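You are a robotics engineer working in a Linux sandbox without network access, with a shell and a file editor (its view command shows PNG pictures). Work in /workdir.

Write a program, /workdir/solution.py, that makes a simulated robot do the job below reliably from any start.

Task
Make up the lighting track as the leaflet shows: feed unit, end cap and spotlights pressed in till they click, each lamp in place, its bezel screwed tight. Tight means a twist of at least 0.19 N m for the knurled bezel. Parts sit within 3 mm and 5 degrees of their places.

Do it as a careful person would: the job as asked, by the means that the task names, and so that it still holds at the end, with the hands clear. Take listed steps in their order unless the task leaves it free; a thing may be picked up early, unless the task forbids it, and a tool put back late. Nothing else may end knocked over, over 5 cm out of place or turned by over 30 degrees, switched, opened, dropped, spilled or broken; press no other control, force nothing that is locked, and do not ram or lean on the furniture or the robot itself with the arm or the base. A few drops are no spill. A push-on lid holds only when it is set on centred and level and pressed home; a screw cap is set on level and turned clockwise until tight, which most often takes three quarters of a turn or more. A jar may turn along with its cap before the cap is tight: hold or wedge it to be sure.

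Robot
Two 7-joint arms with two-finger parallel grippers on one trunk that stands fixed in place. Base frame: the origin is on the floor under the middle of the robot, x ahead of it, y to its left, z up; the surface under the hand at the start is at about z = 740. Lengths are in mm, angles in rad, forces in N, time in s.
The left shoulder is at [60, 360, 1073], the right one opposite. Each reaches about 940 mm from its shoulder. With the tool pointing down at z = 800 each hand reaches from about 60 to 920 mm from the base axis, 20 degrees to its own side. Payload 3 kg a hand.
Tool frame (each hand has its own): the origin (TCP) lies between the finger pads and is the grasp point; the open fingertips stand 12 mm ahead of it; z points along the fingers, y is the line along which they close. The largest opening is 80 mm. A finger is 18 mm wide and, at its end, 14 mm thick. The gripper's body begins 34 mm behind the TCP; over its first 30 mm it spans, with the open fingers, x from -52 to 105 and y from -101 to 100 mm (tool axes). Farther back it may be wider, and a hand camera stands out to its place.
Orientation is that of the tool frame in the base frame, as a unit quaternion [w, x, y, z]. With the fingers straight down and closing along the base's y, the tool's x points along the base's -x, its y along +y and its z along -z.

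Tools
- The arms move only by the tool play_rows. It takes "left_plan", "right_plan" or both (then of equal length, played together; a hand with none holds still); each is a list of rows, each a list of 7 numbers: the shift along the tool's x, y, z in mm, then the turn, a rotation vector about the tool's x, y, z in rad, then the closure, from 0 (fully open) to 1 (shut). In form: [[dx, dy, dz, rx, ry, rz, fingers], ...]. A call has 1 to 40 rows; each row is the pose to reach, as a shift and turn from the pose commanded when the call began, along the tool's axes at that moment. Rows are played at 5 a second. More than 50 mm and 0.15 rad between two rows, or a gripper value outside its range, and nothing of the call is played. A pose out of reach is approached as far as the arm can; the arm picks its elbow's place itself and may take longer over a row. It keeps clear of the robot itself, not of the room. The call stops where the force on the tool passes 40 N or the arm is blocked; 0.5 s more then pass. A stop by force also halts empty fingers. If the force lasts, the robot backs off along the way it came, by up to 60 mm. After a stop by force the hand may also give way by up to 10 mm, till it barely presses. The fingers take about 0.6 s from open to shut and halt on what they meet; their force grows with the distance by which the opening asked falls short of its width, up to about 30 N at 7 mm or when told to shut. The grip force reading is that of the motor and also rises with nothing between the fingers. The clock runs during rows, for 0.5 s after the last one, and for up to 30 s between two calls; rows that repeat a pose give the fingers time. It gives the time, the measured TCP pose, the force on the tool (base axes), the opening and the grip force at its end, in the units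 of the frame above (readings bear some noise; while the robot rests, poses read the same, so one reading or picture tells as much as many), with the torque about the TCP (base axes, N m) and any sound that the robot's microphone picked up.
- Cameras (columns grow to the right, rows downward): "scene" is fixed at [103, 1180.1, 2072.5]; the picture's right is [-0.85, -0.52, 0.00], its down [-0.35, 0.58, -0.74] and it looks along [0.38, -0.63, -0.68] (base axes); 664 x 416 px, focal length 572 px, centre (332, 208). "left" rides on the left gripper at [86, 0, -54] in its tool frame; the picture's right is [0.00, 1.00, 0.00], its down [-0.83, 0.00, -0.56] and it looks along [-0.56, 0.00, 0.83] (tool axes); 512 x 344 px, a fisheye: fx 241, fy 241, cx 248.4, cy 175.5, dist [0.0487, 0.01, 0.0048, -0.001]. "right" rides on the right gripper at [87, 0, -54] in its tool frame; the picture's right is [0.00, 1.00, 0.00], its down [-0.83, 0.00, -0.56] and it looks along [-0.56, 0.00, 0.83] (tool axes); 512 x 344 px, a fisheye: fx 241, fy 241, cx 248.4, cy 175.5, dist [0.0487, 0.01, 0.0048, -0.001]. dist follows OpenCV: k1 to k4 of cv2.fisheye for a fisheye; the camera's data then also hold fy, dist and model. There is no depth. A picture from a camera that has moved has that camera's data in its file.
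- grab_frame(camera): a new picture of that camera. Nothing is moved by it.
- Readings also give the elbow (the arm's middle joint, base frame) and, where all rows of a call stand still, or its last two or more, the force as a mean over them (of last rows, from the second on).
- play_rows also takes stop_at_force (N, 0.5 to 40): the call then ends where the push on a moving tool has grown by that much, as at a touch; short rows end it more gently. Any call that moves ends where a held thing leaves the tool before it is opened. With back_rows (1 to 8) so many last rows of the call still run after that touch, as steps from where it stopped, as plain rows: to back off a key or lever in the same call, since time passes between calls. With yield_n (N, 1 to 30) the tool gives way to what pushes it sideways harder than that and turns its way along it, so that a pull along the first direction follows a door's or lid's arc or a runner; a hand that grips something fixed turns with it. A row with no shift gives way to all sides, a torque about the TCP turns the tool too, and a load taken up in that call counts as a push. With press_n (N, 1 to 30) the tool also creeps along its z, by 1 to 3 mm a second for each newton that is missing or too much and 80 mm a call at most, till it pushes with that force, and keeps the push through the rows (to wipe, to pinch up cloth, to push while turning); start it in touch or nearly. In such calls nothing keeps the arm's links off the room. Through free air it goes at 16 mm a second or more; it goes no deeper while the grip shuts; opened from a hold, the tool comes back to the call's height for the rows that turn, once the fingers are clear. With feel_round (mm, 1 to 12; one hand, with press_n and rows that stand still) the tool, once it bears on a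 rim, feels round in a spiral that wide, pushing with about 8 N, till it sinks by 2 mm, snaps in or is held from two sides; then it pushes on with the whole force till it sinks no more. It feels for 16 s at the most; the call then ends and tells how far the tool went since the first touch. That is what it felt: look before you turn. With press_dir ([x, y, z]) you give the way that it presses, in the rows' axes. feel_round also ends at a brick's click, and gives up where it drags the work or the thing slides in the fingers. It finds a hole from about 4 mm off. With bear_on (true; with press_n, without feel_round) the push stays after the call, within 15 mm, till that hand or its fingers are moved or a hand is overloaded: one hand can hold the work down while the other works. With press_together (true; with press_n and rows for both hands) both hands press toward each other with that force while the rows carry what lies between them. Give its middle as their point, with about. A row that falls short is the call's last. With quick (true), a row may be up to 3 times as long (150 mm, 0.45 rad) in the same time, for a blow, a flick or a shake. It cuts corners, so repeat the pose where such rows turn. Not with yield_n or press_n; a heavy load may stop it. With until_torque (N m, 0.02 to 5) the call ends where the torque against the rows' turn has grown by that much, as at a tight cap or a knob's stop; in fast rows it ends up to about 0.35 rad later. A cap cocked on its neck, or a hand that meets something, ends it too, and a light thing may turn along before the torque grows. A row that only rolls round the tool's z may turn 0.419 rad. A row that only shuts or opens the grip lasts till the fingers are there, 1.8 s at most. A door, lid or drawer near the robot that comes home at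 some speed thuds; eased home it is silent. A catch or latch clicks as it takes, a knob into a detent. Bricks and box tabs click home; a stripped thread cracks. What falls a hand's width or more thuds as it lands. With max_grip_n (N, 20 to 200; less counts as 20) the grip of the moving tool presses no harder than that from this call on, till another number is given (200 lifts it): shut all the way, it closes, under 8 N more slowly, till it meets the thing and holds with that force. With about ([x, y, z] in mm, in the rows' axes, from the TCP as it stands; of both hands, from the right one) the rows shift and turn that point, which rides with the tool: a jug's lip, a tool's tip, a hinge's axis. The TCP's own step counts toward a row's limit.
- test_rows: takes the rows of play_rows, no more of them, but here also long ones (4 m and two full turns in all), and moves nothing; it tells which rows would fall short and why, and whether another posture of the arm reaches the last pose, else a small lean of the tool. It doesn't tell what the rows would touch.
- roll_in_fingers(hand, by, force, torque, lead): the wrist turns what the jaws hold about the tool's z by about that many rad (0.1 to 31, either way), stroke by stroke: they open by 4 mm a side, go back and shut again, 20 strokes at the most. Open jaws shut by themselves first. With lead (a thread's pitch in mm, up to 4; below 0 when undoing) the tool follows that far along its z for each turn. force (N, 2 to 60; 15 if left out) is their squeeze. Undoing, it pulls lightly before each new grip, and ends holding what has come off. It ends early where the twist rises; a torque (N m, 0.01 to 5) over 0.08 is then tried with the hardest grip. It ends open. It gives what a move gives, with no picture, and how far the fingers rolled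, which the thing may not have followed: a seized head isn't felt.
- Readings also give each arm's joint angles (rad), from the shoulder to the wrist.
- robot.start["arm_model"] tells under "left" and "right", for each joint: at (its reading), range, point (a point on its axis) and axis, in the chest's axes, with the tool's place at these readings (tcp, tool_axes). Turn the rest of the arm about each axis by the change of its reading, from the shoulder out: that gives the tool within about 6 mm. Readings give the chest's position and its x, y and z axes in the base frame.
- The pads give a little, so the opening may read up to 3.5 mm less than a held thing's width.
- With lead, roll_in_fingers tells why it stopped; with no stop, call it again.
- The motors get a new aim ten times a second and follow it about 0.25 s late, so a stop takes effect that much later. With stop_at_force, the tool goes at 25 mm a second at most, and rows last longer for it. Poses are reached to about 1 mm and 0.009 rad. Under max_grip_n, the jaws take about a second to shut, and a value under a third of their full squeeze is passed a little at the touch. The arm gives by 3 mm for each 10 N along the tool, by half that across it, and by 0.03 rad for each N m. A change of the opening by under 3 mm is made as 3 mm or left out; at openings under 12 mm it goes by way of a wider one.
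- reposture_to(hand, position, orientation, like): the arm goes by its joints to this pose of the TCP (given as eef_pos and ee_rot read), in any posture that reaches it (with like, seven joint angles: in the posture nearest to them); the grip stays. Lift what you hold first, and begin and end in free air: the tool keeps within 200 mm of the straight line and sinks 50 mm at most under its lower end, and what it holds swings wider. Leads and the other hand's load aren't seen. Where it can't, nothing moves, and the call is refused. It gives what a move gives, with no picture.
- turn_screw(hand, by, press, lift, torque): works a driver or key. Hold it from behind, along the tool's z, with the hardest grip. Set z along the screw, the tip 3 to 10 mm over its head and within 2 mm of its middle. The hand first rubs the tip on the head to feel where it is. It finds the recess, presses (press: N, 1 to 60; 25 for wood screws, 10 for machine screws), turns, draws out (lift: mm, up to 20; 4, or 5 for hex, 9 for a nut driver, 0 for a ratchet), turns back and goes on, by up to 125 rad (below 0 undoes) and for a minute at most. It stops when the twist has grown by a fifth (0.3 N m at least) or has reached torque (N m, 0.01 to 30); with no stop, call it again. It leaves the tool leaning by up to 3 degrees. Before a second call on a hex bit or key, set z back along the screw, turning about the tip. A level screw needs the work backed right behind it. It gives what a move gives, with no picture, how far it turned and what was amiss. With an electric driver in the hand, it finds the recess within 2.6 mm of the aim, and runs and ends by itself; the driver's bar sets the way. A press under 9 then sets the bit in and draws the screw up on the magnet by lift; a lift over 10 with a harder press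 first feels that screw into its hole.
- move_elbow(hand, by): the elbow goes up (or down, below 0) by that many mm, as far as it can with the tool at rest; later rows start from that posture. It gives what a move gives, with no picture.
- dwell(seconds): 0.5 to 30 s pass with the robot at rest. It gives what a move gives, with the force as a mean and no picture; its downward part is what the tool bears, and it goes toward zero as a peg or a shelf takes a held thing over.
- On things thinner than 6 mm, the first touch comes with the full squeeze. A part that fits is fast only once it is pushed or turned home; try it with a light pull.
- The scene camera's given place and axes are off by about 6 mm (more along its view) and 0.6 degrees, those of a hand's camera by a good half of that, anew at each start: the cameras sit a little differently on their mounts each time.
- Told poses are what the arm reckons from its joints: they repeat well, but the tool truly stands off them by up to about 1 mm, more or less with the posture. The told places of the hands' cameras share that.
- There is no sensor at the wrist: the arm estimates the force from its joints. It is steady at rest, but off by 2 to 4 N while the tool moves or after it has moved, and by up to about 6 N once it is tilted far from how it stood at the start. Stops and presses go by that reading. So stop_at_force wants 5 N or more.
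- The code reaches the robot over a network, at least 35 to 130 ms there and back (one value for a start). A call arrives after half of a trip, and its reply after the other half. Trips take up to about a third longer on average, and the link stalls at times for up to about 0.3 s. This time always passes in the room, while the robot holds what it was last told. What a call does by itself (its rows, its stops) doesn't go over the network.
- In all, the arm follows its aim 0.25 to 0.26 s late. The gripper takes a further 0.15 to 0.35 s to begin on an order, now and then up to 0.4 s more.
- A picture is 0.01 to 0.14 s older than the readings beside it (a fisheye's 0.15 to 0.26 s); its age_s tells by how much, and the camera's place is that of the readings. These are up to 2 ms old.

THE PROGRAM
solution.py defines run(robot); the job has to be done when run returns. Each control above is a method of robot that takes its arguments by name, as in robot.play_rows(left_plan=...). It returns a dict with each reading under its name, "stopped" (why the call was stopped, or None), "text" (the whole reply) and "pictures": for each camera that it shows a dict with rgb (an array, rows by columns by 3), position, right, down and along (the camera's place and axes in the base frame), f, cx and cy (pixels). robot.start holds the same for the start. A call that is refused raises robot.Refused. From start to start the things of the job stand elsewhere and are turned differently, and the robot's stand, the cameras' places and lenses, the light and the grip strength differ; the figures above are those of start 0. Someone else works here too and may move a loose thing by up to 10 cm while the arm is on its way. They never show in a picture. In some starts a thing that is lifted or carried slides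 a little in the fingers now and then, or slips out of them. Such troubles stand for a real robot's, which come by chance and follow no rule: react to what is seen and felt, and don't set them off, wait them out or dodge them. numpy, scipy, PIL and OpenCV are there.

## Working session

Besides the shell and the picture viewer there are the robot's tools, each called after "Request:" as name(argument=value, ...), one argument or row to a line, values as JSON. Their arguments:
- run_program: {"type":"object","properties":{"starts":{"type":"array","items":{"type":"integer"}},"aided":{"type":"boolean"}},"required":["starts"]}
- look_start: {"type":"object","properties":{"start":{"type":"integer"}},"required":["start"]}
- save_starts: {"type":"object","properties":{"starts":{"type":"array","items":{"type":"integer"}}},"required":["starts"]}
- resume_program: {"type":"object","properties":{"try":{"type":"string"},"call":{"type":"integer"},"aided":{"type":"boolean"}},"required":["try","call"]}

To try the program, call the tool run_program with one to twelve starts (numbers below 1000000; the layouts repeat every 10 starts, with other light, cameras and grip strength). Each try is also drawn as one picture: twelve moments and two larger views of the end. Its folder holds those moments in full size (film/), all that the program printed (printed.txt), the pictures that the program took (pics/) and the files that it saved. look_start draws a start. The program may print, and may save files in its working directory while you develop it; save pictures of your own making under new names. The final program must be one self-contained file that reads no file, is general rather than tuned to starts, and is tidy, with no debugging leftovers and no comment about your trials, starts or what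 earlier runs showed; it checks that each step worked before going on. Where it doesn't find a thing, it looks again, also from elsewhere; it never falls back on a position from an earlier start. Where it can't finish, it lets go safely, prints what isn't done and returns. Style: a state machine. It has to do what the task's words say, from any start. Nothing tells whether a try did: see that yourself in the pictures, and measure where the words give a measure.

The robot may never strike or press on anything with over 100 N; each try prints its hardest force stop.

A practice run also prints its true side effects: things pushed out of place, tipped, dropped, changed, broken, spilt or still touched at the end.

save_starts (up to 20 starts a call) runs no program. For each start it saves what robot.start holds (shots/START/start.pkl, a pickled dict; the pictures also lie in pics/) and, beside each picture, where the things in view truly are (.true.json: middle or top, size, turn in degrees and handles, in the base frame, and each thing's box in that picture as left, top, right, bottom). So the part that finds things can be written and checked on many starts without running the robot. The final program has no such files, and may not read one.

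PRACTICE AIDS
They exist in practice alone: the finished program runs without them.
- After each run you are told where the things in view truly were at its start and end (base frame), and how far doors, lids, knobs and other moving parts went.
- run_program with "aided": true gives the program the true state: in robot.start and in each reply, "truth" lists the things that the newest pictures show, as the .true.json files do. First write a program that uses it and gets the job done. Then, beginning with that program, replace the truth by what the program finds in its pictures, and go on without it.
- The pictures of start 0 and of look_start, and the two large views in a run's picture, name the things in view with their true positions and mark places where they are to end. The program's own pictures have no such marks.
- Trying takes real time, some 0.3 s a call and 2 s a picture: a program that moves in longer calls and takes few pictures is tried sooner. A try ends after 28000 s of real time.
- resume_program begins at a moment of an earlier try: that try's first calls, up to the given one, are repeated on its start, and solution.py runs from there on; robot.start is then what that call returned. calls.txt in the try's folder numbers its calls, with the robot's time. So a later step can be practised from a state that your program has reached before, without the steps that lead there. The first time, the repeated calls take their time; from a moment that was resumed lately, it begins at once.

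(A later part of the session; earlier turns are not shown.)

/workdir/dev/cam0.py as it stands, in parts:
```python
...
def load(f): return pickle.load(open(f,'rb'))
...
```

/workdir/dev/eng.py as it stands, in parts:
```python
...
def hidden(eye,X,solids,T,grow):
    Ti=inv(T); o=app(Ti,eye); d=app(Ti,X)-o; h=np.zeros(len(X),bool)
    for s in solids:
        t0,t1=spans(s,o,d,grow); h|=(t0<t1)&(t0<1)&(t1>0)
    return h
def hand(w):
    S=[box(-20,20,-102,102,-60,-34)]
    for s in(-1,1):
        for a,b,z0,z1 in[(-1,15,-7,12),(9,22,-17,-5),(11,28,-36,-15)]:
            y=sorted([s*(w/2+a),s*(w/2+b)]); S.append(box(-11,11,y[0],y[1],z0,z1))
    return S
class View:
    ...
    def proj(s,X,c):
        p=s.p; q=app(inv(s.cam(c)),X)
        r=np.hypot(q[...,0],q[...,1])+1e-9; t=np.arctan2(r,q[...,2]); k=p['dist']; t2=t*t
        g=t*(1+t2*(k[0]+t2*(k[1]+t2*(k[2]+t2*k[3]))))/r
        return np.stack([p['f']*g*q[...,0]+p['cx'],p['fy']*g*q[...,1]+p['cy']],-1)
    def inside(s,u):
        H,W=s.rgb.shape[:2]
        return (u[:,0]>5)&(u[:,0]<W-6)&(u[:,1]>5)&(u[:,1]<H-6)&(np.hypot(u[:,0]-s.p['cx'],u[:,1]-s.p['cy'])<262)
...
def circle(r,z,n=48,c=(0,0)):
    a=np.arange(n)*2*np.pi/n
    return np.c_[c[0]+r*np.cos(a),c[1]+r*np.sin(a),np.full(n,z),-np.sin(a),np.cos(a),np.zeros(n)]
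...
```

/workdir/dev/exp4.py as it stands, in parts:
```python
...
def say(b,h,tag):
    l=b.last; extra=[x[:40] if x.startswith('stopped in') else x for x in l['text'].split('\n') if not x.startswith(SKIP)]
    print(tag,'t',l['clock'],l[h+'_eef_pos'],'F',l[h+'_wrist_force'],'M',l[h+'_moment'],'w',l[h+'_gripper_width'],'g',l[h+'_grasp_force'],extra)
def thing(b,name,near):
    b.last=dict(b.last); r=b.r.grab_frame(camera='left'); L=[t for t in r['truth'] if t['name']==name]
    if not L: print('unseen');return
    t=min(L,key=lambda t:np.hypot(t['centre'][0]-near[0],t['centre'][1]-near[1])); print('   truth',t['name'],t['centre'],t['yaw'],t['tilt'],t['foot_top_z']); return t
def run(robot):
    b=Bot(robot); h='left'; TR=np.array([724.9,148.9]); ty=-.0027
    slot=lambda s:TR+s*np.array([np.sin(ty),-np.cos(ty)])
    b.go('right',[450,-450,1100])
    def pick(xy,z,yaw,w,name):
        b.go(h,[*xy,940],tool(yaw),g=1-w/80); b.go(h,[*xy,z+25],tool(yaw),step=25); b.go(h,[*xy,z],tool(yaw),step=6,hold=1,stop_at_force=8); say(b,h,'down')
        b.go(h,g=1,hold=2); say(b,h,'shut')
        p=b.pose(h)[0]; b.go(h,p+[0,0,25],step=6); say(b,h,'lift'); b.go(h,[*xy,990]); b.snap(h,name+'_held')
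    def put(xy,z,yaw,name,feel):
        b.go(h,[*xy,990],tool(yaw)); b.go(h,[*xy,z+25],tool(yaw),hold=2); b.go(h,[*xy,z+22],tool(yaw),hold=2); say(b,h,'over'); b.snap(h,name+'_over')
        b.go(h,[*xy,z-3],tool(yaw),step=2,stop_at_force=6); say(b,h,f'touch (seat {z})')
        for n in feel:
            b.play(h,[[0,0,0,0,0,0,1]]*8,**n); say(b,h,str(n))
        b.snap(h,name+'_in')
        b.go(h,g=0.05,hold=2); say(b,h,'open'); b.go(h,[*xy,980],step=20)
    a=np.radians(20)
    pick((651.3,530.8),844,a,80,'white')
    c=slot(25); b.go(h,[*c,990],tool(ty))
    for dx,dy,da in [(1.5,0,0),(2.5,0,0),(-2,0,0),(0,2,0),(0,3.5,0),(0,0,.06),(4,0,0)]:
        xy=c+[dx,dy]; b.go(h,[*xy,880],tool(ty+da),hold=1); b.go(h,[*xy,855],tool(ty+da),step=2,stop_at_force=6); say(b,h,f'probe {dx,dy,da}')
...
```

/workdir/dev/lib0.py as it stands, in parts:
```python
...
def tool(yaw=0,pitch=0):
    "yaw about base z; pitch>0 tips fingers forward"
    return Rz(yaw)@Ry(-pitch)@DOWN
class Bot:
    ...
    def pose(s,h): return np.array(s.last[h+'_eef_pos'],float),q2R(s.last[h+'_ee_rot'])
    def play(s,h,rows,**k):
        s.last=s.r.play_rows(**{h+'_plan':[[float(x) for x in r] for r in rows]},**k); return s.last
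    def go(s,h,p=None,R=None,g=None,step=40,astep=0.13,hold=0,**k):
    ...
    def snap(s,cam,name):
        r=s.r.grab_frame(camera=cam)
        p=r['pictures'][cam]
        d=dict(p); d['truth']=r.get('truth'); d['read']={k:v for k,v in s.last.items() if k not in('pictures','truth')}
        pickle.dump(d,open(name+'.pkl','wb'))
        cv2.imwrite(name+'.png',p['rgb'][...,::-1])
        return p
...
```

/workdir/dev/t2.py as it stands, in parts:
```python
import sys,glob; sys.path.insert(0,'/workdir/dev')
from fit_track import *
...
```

```bash
cd /workdir; head -26 $(ls -d runs/* | tail -1)/printed.txt
```

```text
down t 7.1 [652.1, 531.7, 843.9] F [-0.4, 0.7, 3.8] M [-0.02, -0.24, 0.0] w 80.1 g 0.0 []
shut t 8.9 [652.1, 531.2, 843.9] F [-0.4, 0.8, 3.0] M [0.06, -0.25, 0.01] w 51.9 g 34.4 []
lift t 10.4 [651.0, 531.3, 868.9] F [-1.0, 0.9, -1.9] M [-0.02, -0.25, -0.18] w 51.9 g 34.6 []
probe (1.5, 0, 0) t 19.2 [726.4, 123.8, 859.7] F [0.6, 1.1, -0.2] M [-0.07, 0.13, -0.1] w 51.9 g 34.1 ['stopped in row 13 (left hand): the force']
probe (2.5, 0, 0) t 24.1 [727.4, 123.4, 866.9] F [-1.4, 1.1, 0.4] M [-0.1, -0.24, -0.03] w 51.9 g 34.3 ['stopped in row 9 (left hand): the force ']
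probe (-2, 0, 0) t 28.0 [723.0, 124.5, 874.3] F [0.2, 0.9, 1.4] M [-0.03, 0.01, 0.03] w 51.9 g 33.8 ['stopped in row 6 (left hand): the force ']
probe (0, 2, 0) t 32.5 [725.3, 125.1, 867.1] F [-2.1, -0.5, 0.9] M [-0.32, -0.37, -0.08] w 51.9 g 34.1 ['stopped in row 10 (left hand): the force']
probe (0, 3.5, 0) t 37.0 [724.4, 127.5, 869.1] F [-1.1, -0.6, -0.3] M [0.18, -0.24, 0.08] w 51.9 g 33.9 ['stopped in row 9 (left hand): the force ']
probe (0, 0, 0.06) t 41.1 [726.0, 124.2, 871.8] F [2.0, 1.1, -1.1] M [0.04, 0.02, -0.05] w 51.9 g 34.1 ['stopped in row 7 (left hand): the force ']
probe (4, 0, 0) t 45.0 [728.4, 124.7, 871.5] F [-0.4, 1.5, -0.9] M [-0.1, -0.07, -0.02] w 51.9 g 33.9 ['stopped in row 7 (left hand): the force ']
feel t 63.2 [729.9, 122.7, 859.0] F [-0.7, 1.1, 8.7] M [0.25, -0.21, -0.08] w 51.9 g 34.0 ['the left tool went since the first touch: [1.6, -1.2, -0.4]']
press t 65.5 [729.1, 123.3, 857.7] F [-13.2, 6.2, 28.7] M [0.23, -0.13, -0.11] w 51.9 g 34.1 ['heard: snap']
   truth spotlight body [725.0, 125.0, 820.0] -91.0 0 [760.0, 880.0]
down t 75.7 [674.8, -68.3, 774.3] F [-1.5, 0.8, 2.2] M [-0.03, -0.18, 0.0] w 60.0 g 0.0 []
shut t 77.8 [674.8, -68.3, 774.4] F [-1.5, 0.7, 2.2] M [-0.04, -0.19, -0.01] w 36.6 g 33.9 []
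lift t 79.3 [674.7, -68.9, 799.2] F [-0.4, 2.9, 0.3] M [-0.29, -0.11, -0.05] w 36.6 g 34.5 []
over t 85.1 [724.7, 123.4, 917.6] F [0.7, 0.9, 0.7] M [0.01, 0.03, -0.06] w 36.6 g 33.7 []
touch (seat 895) t 88.5 [724.9, 124.0, 894.6] F [-0.9, 0.7, 2.0] M [-0.07, -0.2, -0.05] w 36.6 g 33.7 ['stopped in row 13 (left hand): the force']
open t 90.2 [724.9, 124.0, 894.6] F [-1.0, 0.7, 1.9] M [-0.07, -0.2, -0.06] w 75.6 g 0.0 []
   truth lamp module [724.0, 125.0, 876.0] -62.0 0 [860.0, 892.0]
   truth track end cap [841.0, -5.0, 754.0] -113.0 0 [740.0, 768.0]
cap down t 100.0 [838.0, -5.1, 770.2] F [-1.5, -0.8, 3.7] M [0.31, -0.05, -0.04] w 55.5 g 0.1 []
cap shut t 101.6 [837.7, -5.0, 769.9] F [-1.4, -0.9, 2.2] M [0.16, -0.15, -0.07] w 30.3 g 34.2 []
cap touch 790 t 109.3 [720.9, -41.2, 791.2] F [-3.2, -0.2, 2.6] M [0.15, -0.16, 0.03] w 30.3 g 34.0 ['stopped in row 13 (left hand): the force']
   truth track end cap [725.0, -40.0, 775.0] -90.0 0 [761.0, 789.0]
cap top t 117.8 [724.8, -37.5, 801.8] F [-0.4, 1.6, 2.2] M [-0.04, -0.26, 0.11] w 0.0 g 26.5 ['heard: snap', 'stopped in row 17 (left hand): the force']
```

```bash
cd /workdir; tail -3 runs/008_start1/calls.txt; python3 - <<'E'
s=open('dev/exp4.py').read()
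s=s[:s.index("def run")]
s+='''def run(robot):
    b=Bot(robot); h='left'; c=(725,124); b.grip[h]=1
    b.last=robot.dwell(seconds=.5)
    b.play(h,[[0,0,0,0,0,0,1]]*6,press_n=8); say(b,h,'press'); thing(b,'knurled bezel',c)
    for k in range(3):
        b.play(h,[[0,0,0,0,0,.15*i,1] for i in range(1,8)],press_n=6,until_torque=.3); say(b,h,'turn'); thing(b,'knurled bezel',c)
    b.snap(h,'a')
    for k in range(3):
        b.last=robot.roll_in_fingers(hand=h,by=6,force=30,torque=.3,lead=3); say(b,h,'roll'); thing(b,'knurled bezel',c)
    print(b.last['text'])
    b.snap(h,'b')
'''
open('dev/exp5.py','w').write(s)
E
cat dev/lib0.py dev/exp5.py > solution.py
```

```text
100 172.9 s play_rows
101 172.9 s grab_frame
102 173.0 s grab_frame
```

Request:
resume_program(
  try="runs/008_start1",
  call=100,
  aided=true,
)

```text
start 1: the program ran to its end; ended at 259 s after 17 calls; force stops 0; side effects: none; picture: runs/009_start1/film.png
truly, at the start (base frame, mm): lamp module middle [594.0, -140.0, 756.0], turned -64.0 degrees; lamp module middle [701.0, -229.0, 756.0], turned -83.0 degrees; lamp module middle [675.0, -68.0, 756.0], turned -63.0 degrees; track feed unit middle [684.0, 442.0, 778.0], turned -70.0 degrees; track end cap middle [841.0, -5.0, 754.0], turned -113.0 degrees; spotlight body middle [731.0, 562.0, 806.0], turned -70.0 degrees; knurled bezel middle [728.0, -318.0, 754.0], turned -88.0 degrees; spotlight body middle [651.0, 532.0, 806.0], turned -70.0 degrees; knurled bezel middle [703.0, -146.0, 754.0], turned -74.0 degrees; spotlight body middle [765.0, 472.0, 806.0], turned -70.0 degrees; knurled bezel middle [808.0, -136.0, 754.0], turned -75.0 degrees
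truly, at the end (base frame, mm): lamp module middle [594.0, -140.0, 756.0], turned -64.0 degrees; lamp module middle [701.0, -229.0, 756.0], turned -83.0 degrees; lamp module middle [724.0, 125.0, 876.0], turned -62.0 degrees; track feed unit middle [684.0, 442.0, 778.0], turned -70.0 degrees; track end cap middle [725.0, -40.0, 775.0], turned -90.0 degrees; spotlight body middle [731.0, 562.0, 806.0], turned -70.0 degrees; knurled bezel middle [728.0, -318.0, 754.0], turned -88.0 degrees; spotlight body middle [725.0, 125.0, 820.0], turned -91.0 degrees; knurled bezel middle [725.0, 125.0, 883.0], turned -144.0 degrees; spotlight body middle [765.0, 472.0, 806.0], turned -70.0 degrees; knurled bezel middle [808.0, -136.0, 754.0], turned -75.0 degrees; leaflet middle [1045.0, 95.0, 873.0], turned -106.0 degrees; slotted block middle [708.0, 502.0, 751.0], turned -70.0 degrees
press t 175.7 [724.8, 124.0, 902.7] F [-0.3, 0.9, 7.0] M [-0.19, -0.02, -0.08] w 53.7 g 34.3 []
   truth knurled bezel [724.0, 125.0, 895.0] -74.0 0 [880.0, 909.0]
turn t 177.8 [725.0, 123.6, 896.1] F [0.9, -0.7, 0.9] M [-0.22, -0.16, 0.06] w 53.7 g 33.7 []
   truth knurled bezel [725.0, 126.0, 888.0] -135.0 0 [873.0, 903.0]
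turn t 179.8 [724.2, 122.9, 893.7] F [-1.7, 0.7, 6.1] M [-0.1, -0.03, -0.04] w 53.7 g 34.1 []
   truth knurled bezel [725.0, 125.0, 886.0] 165.0 0 [871.0, 900.0]
turn t 181.9 [723.5, 123.8, 893.6] F [-3.3, 1.6, 5.8] M [-0.13, 0.04, -0.04] w 53.7 g 34.2 []
   truth knurled bezel [725.0, 125.0, 885.0] 105.0 0 [871.0, 900.0]
roll t 209.9 [724.7, 123.8, 893.2] F [0.0, 1.5, 1.6] M [0.03, -0.17, 0.01] w 69.0 g 0.1 ['fingers rolled: 6.004', 'strokes: 3']
   truth knurled bezel [725.0, 125.0, 884.0] 121.0 0 [870.0, 899.0]
roll t 246.5 [724.2, 124.5, 892.1] F [1.5, 1.4, 1.5] M [-0.05, -0.05, -0.03] w 68.7 g 0.1 ['fingers rolled: 4.433', 'strokes: 4', 'stopped: the twist at the wrist rose to the torque asked for']
   truth knurled bezel [725.0, 125.0, 883.0] -143.0 0 [868.0, 897.0]
roll t 258.9 [724.4, 124.0, 892.1] F [-1.1, 0.6, 1.9] M [0.06, -0.29, -0.04] w 68.7 g 0.1 ['fingers rolled: 0.017', 'strokes: 2', 'stopped: the twist at the wrist rose to the torque asked for']
   truth knurled bezel [725.0, 125.0, 883.0] -144.0 0 [868.0, 897.0]
clock: 258.9
left_eef_pos: [724.4, 124.0, 892.1]
left_ee_rot: [-0.003, 0.573, 0.82, 0.002]
left_wrist_force: [-1.1, 0.6, 1.9]
left_mean force: [-1.15, 0.53, 1.94]
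left_moment: [0.06, -0.29, -0.04]
left_gripper_width: 68.7
left_grasp_force: 0.1
left_joint angles: [0.155, 0.695, 0.23, 1.539, -0.188, 0.934, -0.771]
left_elbow: [318.0, 301.0, 1264.2]
right_eef_pos: [451.0, -449.8, 1099.1]
right_ee_rot: [0.0, 0.0, 1.0, 0.0]
right_wrist_force: [-0.2, -0.3, -1.4]
right_mean force: [-0.15, -0.32, -1.36]
right_moment: [-0.02, -0.21, -0.12]
right_gripper_width: 79.8
right_grasp_force: 0.1
right_joint angles: [0.003, -0.482, -0.206, 2.473, -0.105, 1.143, -0.136]
right_elbow: [-14.9, -376.9, 1390.0]
chest position: [-0.1, -0.0, 1073.1]
chest axes: [[1.0, 0.0, 0.0], [0.0, 1.0, 0.0], [0.0, 0.0, 1.0]]
fingers rolled: 0.017
strokes: 2
stopped: the twist at the wrist rose to the torque asked for
```

```bash
cd /workdir; head -14 $(ls -d runs/* | tail -1)/printed.txt
```

```text
press t 175.7 [724.8, 124.0, 902.7] F [-0.3, 0.9, 7.0] M [-0.19, -0.02, -0.08] w 53.7 g 34.3 []
   truth knurled bezel [724.0, 125.0, 895.0] -74.0 0 [880.0, 909.0]
turn t 177.8 [725.0, 123.6, 896.1] F [0.9, -0.7, 0.9] M [-0.22, -0.16, 0.06] w 53.7 g 33.7 []
   truth knurled bezel [725.0, 126.0, 888.0] -135.0 0 [873.0, 903.0]
turn t 179.8 [724.2, 122.9, 893.7] F [-1.7, 0.7, 6.1] M [-0.1, -0.03, -0.04] w 53.7 g 34.1 []
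   truth knurled bezel [725.0, 125.0, 886.0] 165.0 0 [871.0, 900.0]
turn t 181.9 [723.5, 123.8, 893.6] F [-3.3, 1.6, 5.8] M [-0.13, 0.04, -0.04] w 53.7 g 34.2 []
   truth knurled bezel [725.0, 125.0, 885.0] 105.0 0 [871.0, 900.0]
roll t 209.9 [724.7, 123.8, 893.2] F [0.0, 1.5, 1.6] M [0.03, -0.17, 0.01] w 69.0 g 0.1 ['fingers rolled: 6.004', 'strokes: 3']
   truth knurled bezel [725.0, 125.0, 884.0] 121.0 0 [870.0, 899.0]
roll t 246.5 [724.2, 124.5, 892.1] F [1.5, 1.4, 1.5] M [-0.05, -0.05, -0.03] w 68.7 g 0.1 ['fingers rolled: 4.433', 'strokes: 4', 'stopped: the twist at the wrist rose to the torque asked for']
   truth knurled bezel [725.0, 125.0, 883.0] -143.0 0 [868.0, 897.0]
roll t 258.9 [724.4, 124.0, 892.1] F [-1.1, 0.6, 1.9] M [0.06, -0.29, -0.04] w 68.7 g 0.1 ['fingers rolled: 0.017', 'strokes: 2', 'stopped: the twist at the wrist rose to the torque asked for']
   truth knurled bezel [725.0, 125.0, 883.0] -144.0 0 [868.0, 897.0]
```

```bash
cd /workdir; cat runs/009_start1/calls.txt | tail -18 | tr '\n' ';'; python3 - <<'E'
s=open('dev/exp4.py').read()
s=s[:s.index("def run")]
s+='''def run(robot):
    b=Bot(robot); h='left'; c=(725,124); b.grip[h]=.1
    b.last=robot.dwell(seconds=.5); b.grip[h]=.1
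    def yaw(): R=b.pose(h)[1]; return round(float(np.arctan2(-R[0,1],R[1,1])),3)
    print('yaw',yaw())
    p=b.pose(h)[0]; b.go(h,p,tool(1.5),astep=.3)
    b.go(h,g=1,hold=2); say(b,h,'shut')
    b.play(h,[[0,0,0,0,0,-.1*i,1] for i in range(1,9)]+[[0,0,0,0,0,-.8,1]]*2); say(b,h,f'undo {yaw()}'); thing(b,'knurled bezel',c)
    for k in range(22):
        b.play(h,[[0,0,0,0,0,.05*i,1] for i in (1,2,2,2,2)]); l=b.last; print(yaw(),l[h+'_moment'],l[h+'_eef_pos'][2],l.get('heard'),l['stopped'])
    thing(b,'knurled bezel',c)
'''
open('dev/exp5.py','w').write(s)
E
cat dev/lib0.py dev/exp5.py > solution.py
```

```text
100 172.9 s play_rows;101 173.9 s dwell;102 175.7 s play_rows;103 175.8 s grab_frame;104 177.8 s play_rows;105 177.8 s grab_frame;106 179.8 s play_rows;107 179.9 s grab_frame;108 181.9 s play_rows;109 181.9 s grab_frame;110 182.0 s grab_frame;111 209.9 s roll_in_fingers;112 210.0 s grab_frame;113 246.5 s roll_in_fingers;114 246.5 s grab_frame;115 258.9 s roll_in_fingers;116 259.0 s grab_frame;117 259.0 s grab_frame;
```

Request:
resume_program(
  try="runs/009_start1",
  call=113,
  aided=true,
)

```text
start 1: the program ran to its end; ended at 289 s after 28 calls; force stops 0; side effects: lt bezel white is still touched; picture: runs/010_start1/film.png
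truly, at the start (base frame, mm): lamp module middle [594.0, -140.0, 756.0], turned -64.0 degrees; lamp module middle [701.0, -229.0, 756.0], turned -83.0 degrees; lamp module middle [675.0, -68.0, 756.0], turned -63.0 degrees; track feed unit middle [684.0, 442.0, 778.0], turned -70.0 degrees; track end cap middle [841.0, -5.0, 754.0], turned -113.0 degrees; spotlight body middle [731.0, 562.0, 806.0], turned -70.0 degrees; knurled bezel middle [728.0, -318.0, 754.0], turned -88.0 degrees; spotlight body middle [651.0, 532.0, 806.0], turned -70.0 degrees; knurled bezel middle [703.0, -146.0, 754.0], turned -74.0 degrees; spotlight body middle [765.0, 472.0, 806.0], turned -70.0 degrees; knurled bezel middle [808.0, -136.0, 754.0], turned -75.0 degrees
truly, at the end (base frame, mm): lamp module middle [594.0, -140.0, 756.0], turned -64.0 degrees; lamp module middle [701.0, -229.0, 756.0], turned -83.0 degrees; lamp module middle [724.0, 125.0, 876.0], turned -62.0 degrees; track feed unit middle [684.0, 442.0, 778.0], turned -70.0 degrees; track end cap middle [725.0, -40.0, 775.0], turned -90.0 degrees; spotlight body middle [731.0, 562.0, 806.0], turned -70.0 degrees; knurled bezel middle [728.0, -318.0, 754.0], turned -88.0 degrees; spotlight body middle [725.0, 125.0, 820.0], turned -91.0 degrees; knurled bezel middle [725.0, 125.0, 883.0], turned -144.0 degrees; spotlight body middle [765.0, 472.0, 806.0], turned -70.0 degrees; knurled bezel middle [808.0, -136.0, 754.0], turned -75.0 degrees; leaflet middle [1045.0, 95.0, 873.0], turned -106.0 degrees; slotted block middle [708.0, 502.0, 751.0], turned -70.0 degrees
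yaw -1.195
shut t 251.6 [724.6, 124.2, 892.3] F [-0.4, 0.7, 1.9] M [0.01, -0.22, -0.19] w 54.6 g 33.7 []
undo 2.307 t 254.3 [724.0, 124.6, 892.9] F [-6.0, 6.4, 1.9] M [-0.32, 0.11, -0.05] w 54.0 g 32.4 []
   truth knurled bezel [725.0, 125.0, 883.0] -94.0 0 [869.0, 898.0]
2.208 [-0.36, -0.29, 0.03] 893.0 None None
2.106 [-0.21, 0.06, -0.08] 893.0 None None
2.01 [-0.26, -0.14, -0.01] 892.9 None None
1.909 [-0.15, 0.08, -0.09] 892.9 None None
1.817 [-0.31, 0.2, 0.15] 892.9 None None
1.712 [-0.11, -0.11, 0.11] 892.9 None None
1.619 [-0.12, 0.13, 0.11] 892.6 None None
1.518 [-0.25, -0.09, 0.21] 892.7 None None
1.424 [-0.24, -0.01, 0.11] 892.7 None None
1.343 [-0.2, -0.57, 1.0] 892.9 None None
1.228 [-0.06, -0.31, 0.73] 892.7 None None
1.124 [0.14, -0.22, 0.56] 892.6 None None
1.018 [0.07, -0.12, 0.35] 892.5 None None
0.909 [0.01, -0.32, 0.09] 892.5 None None
0.841 [0.08, -0.09, 1.14] 892.5 None None
0.732 [0.24, -0.03, 0.95] 892.4 None None
0.626 [0.01, -0.18, 0.43] 892.4 None None
0.518 [-0.01, -0.25, 0.4] 892.4 None None
0.413 [-0.1, -0.27, 0.17] 892.4 None None
0.338 [-0.2, -0.25, 1.07] 892.4 None None
0.229 [0.0, -0.01, 0.77] 892.4 None None
0.126 [-0.02, -0.07, 0.53] 892.3 None None
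   truth knurled bezel [725.0, 125.0, 883.0] -144.0 0 [868.0, 897.0]
```

Request:
save_starts(
  starts=[20,21,22,23,24,25,26,27,28,29,30,31,32,33,34,35,36,37,38,39],
)

```text
shots/20: start.pkl, pics/000_scene.true.json, pics/000_right.true.json, pics/000_left.true.json
shots/21: start.pkl, pics/000_scene.true.json, pics/000_right.true.json, pics/000_left.true.json
shots/22: start.pkl, pics/000_scene.true.json, pics/000_right.true.json, pics/000_left.true.json
shots/23: start.pkl, pics/000_scene.true.json, pics/000_right.true.json, pics/000_left.true.json
shots/24: start.pkl, pics/000_scene.true.json, pics/000_right.true.json, pics/000_left.true.json
shots/25: start.pkl, pics/000_scene.true.json, pics/000_right.true.json, pics/000_left.true.json
shots/26: start.pkl, pics/000_scene.true.json, pics/000_right.true.json, pics/000_left.true.json
shots/27: start.pkl, pics/000_scene.true.json, pics/000_right.true.json, pics/000_left.true.json
shots/28: start.pkl, pics/000_scene.true.json, pics/000_right.true.json, pics/000_left.true.json
shots/29: start.pkl, pics/000_scene.true.json, pics/000_right.true.json, pics/000_left.true.json
shots/30: start.pkl, pics/000_scene.true.json, pics/000_right.true.json, pics/000_left.true.json
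shots/31: start.pkl, pics/000_scene.true.json, pics/000_right.true.json, pics/000_left.true.json
shots/32: start.pkl, pics/000_scene.true.json, pics/000_right.true.json, pics/000_left.true.json
shots/33: start.pkl, pics/000_scene.true.json, pics/000_right.true.json, pics/000_left.true.json
shots/34: start.pkl, pics/000_scene.true.json, pics/000_right.true.json, pics/000_left.true.json
shots/35: start.pkl, pics/000_scene.true.json, pics/000_right.true.json, pics/000_left.true.json
shots/36: start.pkl, pics/000_scene.true.json, pics/000_right.true.json, pics/000_left.true.json
shots/37: start.pkl, pics/000_scene.true.json, pics/000_right.true.json, pics/000_left.true.json
shots/38: start.pkl, pics/000_scene.true.json, pics/000_right.true.json, pics/000_left.true.json
shots/39: start.pkl, pics/000_scene.true.json, pics/000_right.true.json, pics/000_left.true.json
```

```bash
cd /workdir; cat > dev/t3.py <<'E'
import sys,glob,json; sys.path.insert(0,'/workdir/dev')
from eng import *; from mont import mont
Z=np.zeros(6); rows=[]; tabs=[]
def samp(v,X):
    u=v.proj(X,Z); ok=v.inside(u)&~hidden(v.T[:3,3],X,hand(80),v.tool,3); u=np.round(u[ok]).astype(int)
    return cv2.GaussianBlur(v.rgb.astype(np.float32),(0,0),.8)[u[:,1],u[:,0]]
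def feat(c,t):
    l=np.log(c+8)-np.log(t+8); return np.stack([l.mean(-1),l[...,0]-l[...,1],l[...,2]-l[...,1]],-1)
for s in range(40):
    d=pickle.load(open(f'shots/{s}/start.pkl','rb'))
    for h in('left','right'):
        v=View(d['pictures'][h],h,d)
        g=np.mgrid[500:950:10,-350:650:10].reshape(2,-1).T; P=samp(v,np.c_[g,np.full(len(g),740)]); t=np.median(P,0); tabs.append(t)
        rows+=[('table',f) for f in feat(P[::60],t)]
        for th in json.load(open(f'shots/{s}/pics/000_{h}.true.json'))['things']:
            c=np.array(th['centre']); n=th['name']; e=v.T[:3,3]-c; e[2]=0; e/=np.linalg.norm(e); top=th['foot_top_z'][1]
            pts={'lamp module':[circle(11,top,8,c)[:,:3],[c+e*19+[0,0,6]]],'knurled bezel':[circle(22,top,12,c)[:,:3],[c+e*28]],'track end cap':[circle(6,top,6,c)[:,:3]],'track feed unit':[circle(13,790,8,c)[:,:3]],'spotlight body':[[c+e*26+[0,0,30]]]}.get(n,[])
            for k,X in enumerate(pts):
                P=samp(v,np.array(X))
                if len(P): rows.append((n+str(k),feat(np.median(P,0),t)))
tabs=np.array(tabs); print(tabs.min(0),tabs.max(0),np.percentile(np.log(tabs[:,0]/tabs[:,1]),[0,50,100]),np.percentile(np.log(tabs[:,2]/tabs[:,1]),[0,50,100]))
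names=sorted({r[0] for r in rows}); cols=[(0,0,255),(0,200,0),(255,0,0),(0,200,255),(255,0,255),(255,255,0),(128,128,128),(0,0,0),(100,50,200)]
im=np.full((700,1500,3),255,np.uint8)
for n,f in rows:
    c=cols[names.index(n)]
    cv2.circle(im,(int(350+f[1]*350),int(350-f[2]*350)),2,c,-1); cv2.circle(im,(int(1200+f[0]*300),int(350-f[2]*350)),2,c,-1)
for k in np.arange(-1,1.01,.2):
    cv2.putText(im,f'{k:.1f}',(int(350+k*350)-10,690),0,.4,(0,0,0));cv2.putText(im,f'{k:.1f}',(720,int(350-k*350)+4),0,.4,(0,0,0));cv2.putText(im,f'{k-.4:.1f}',(int(1200+(k-.4)*300)-10,690),0,.4,(0,0,0))
for i,n in enumerate(names): cv2.putText(im,n,(5,15+i*16),0,.5,cols[i])
cv2.imwrite('v/a.png',im)
E
python3 dev/t3.py
```

```text
[96.85423  80.28956  57.692497] [165.5477  139.68881 107.33377] [0.0792551  0.16535875 0.21292065] [-0.33051246 -0.28101088 -0.21492714]
```

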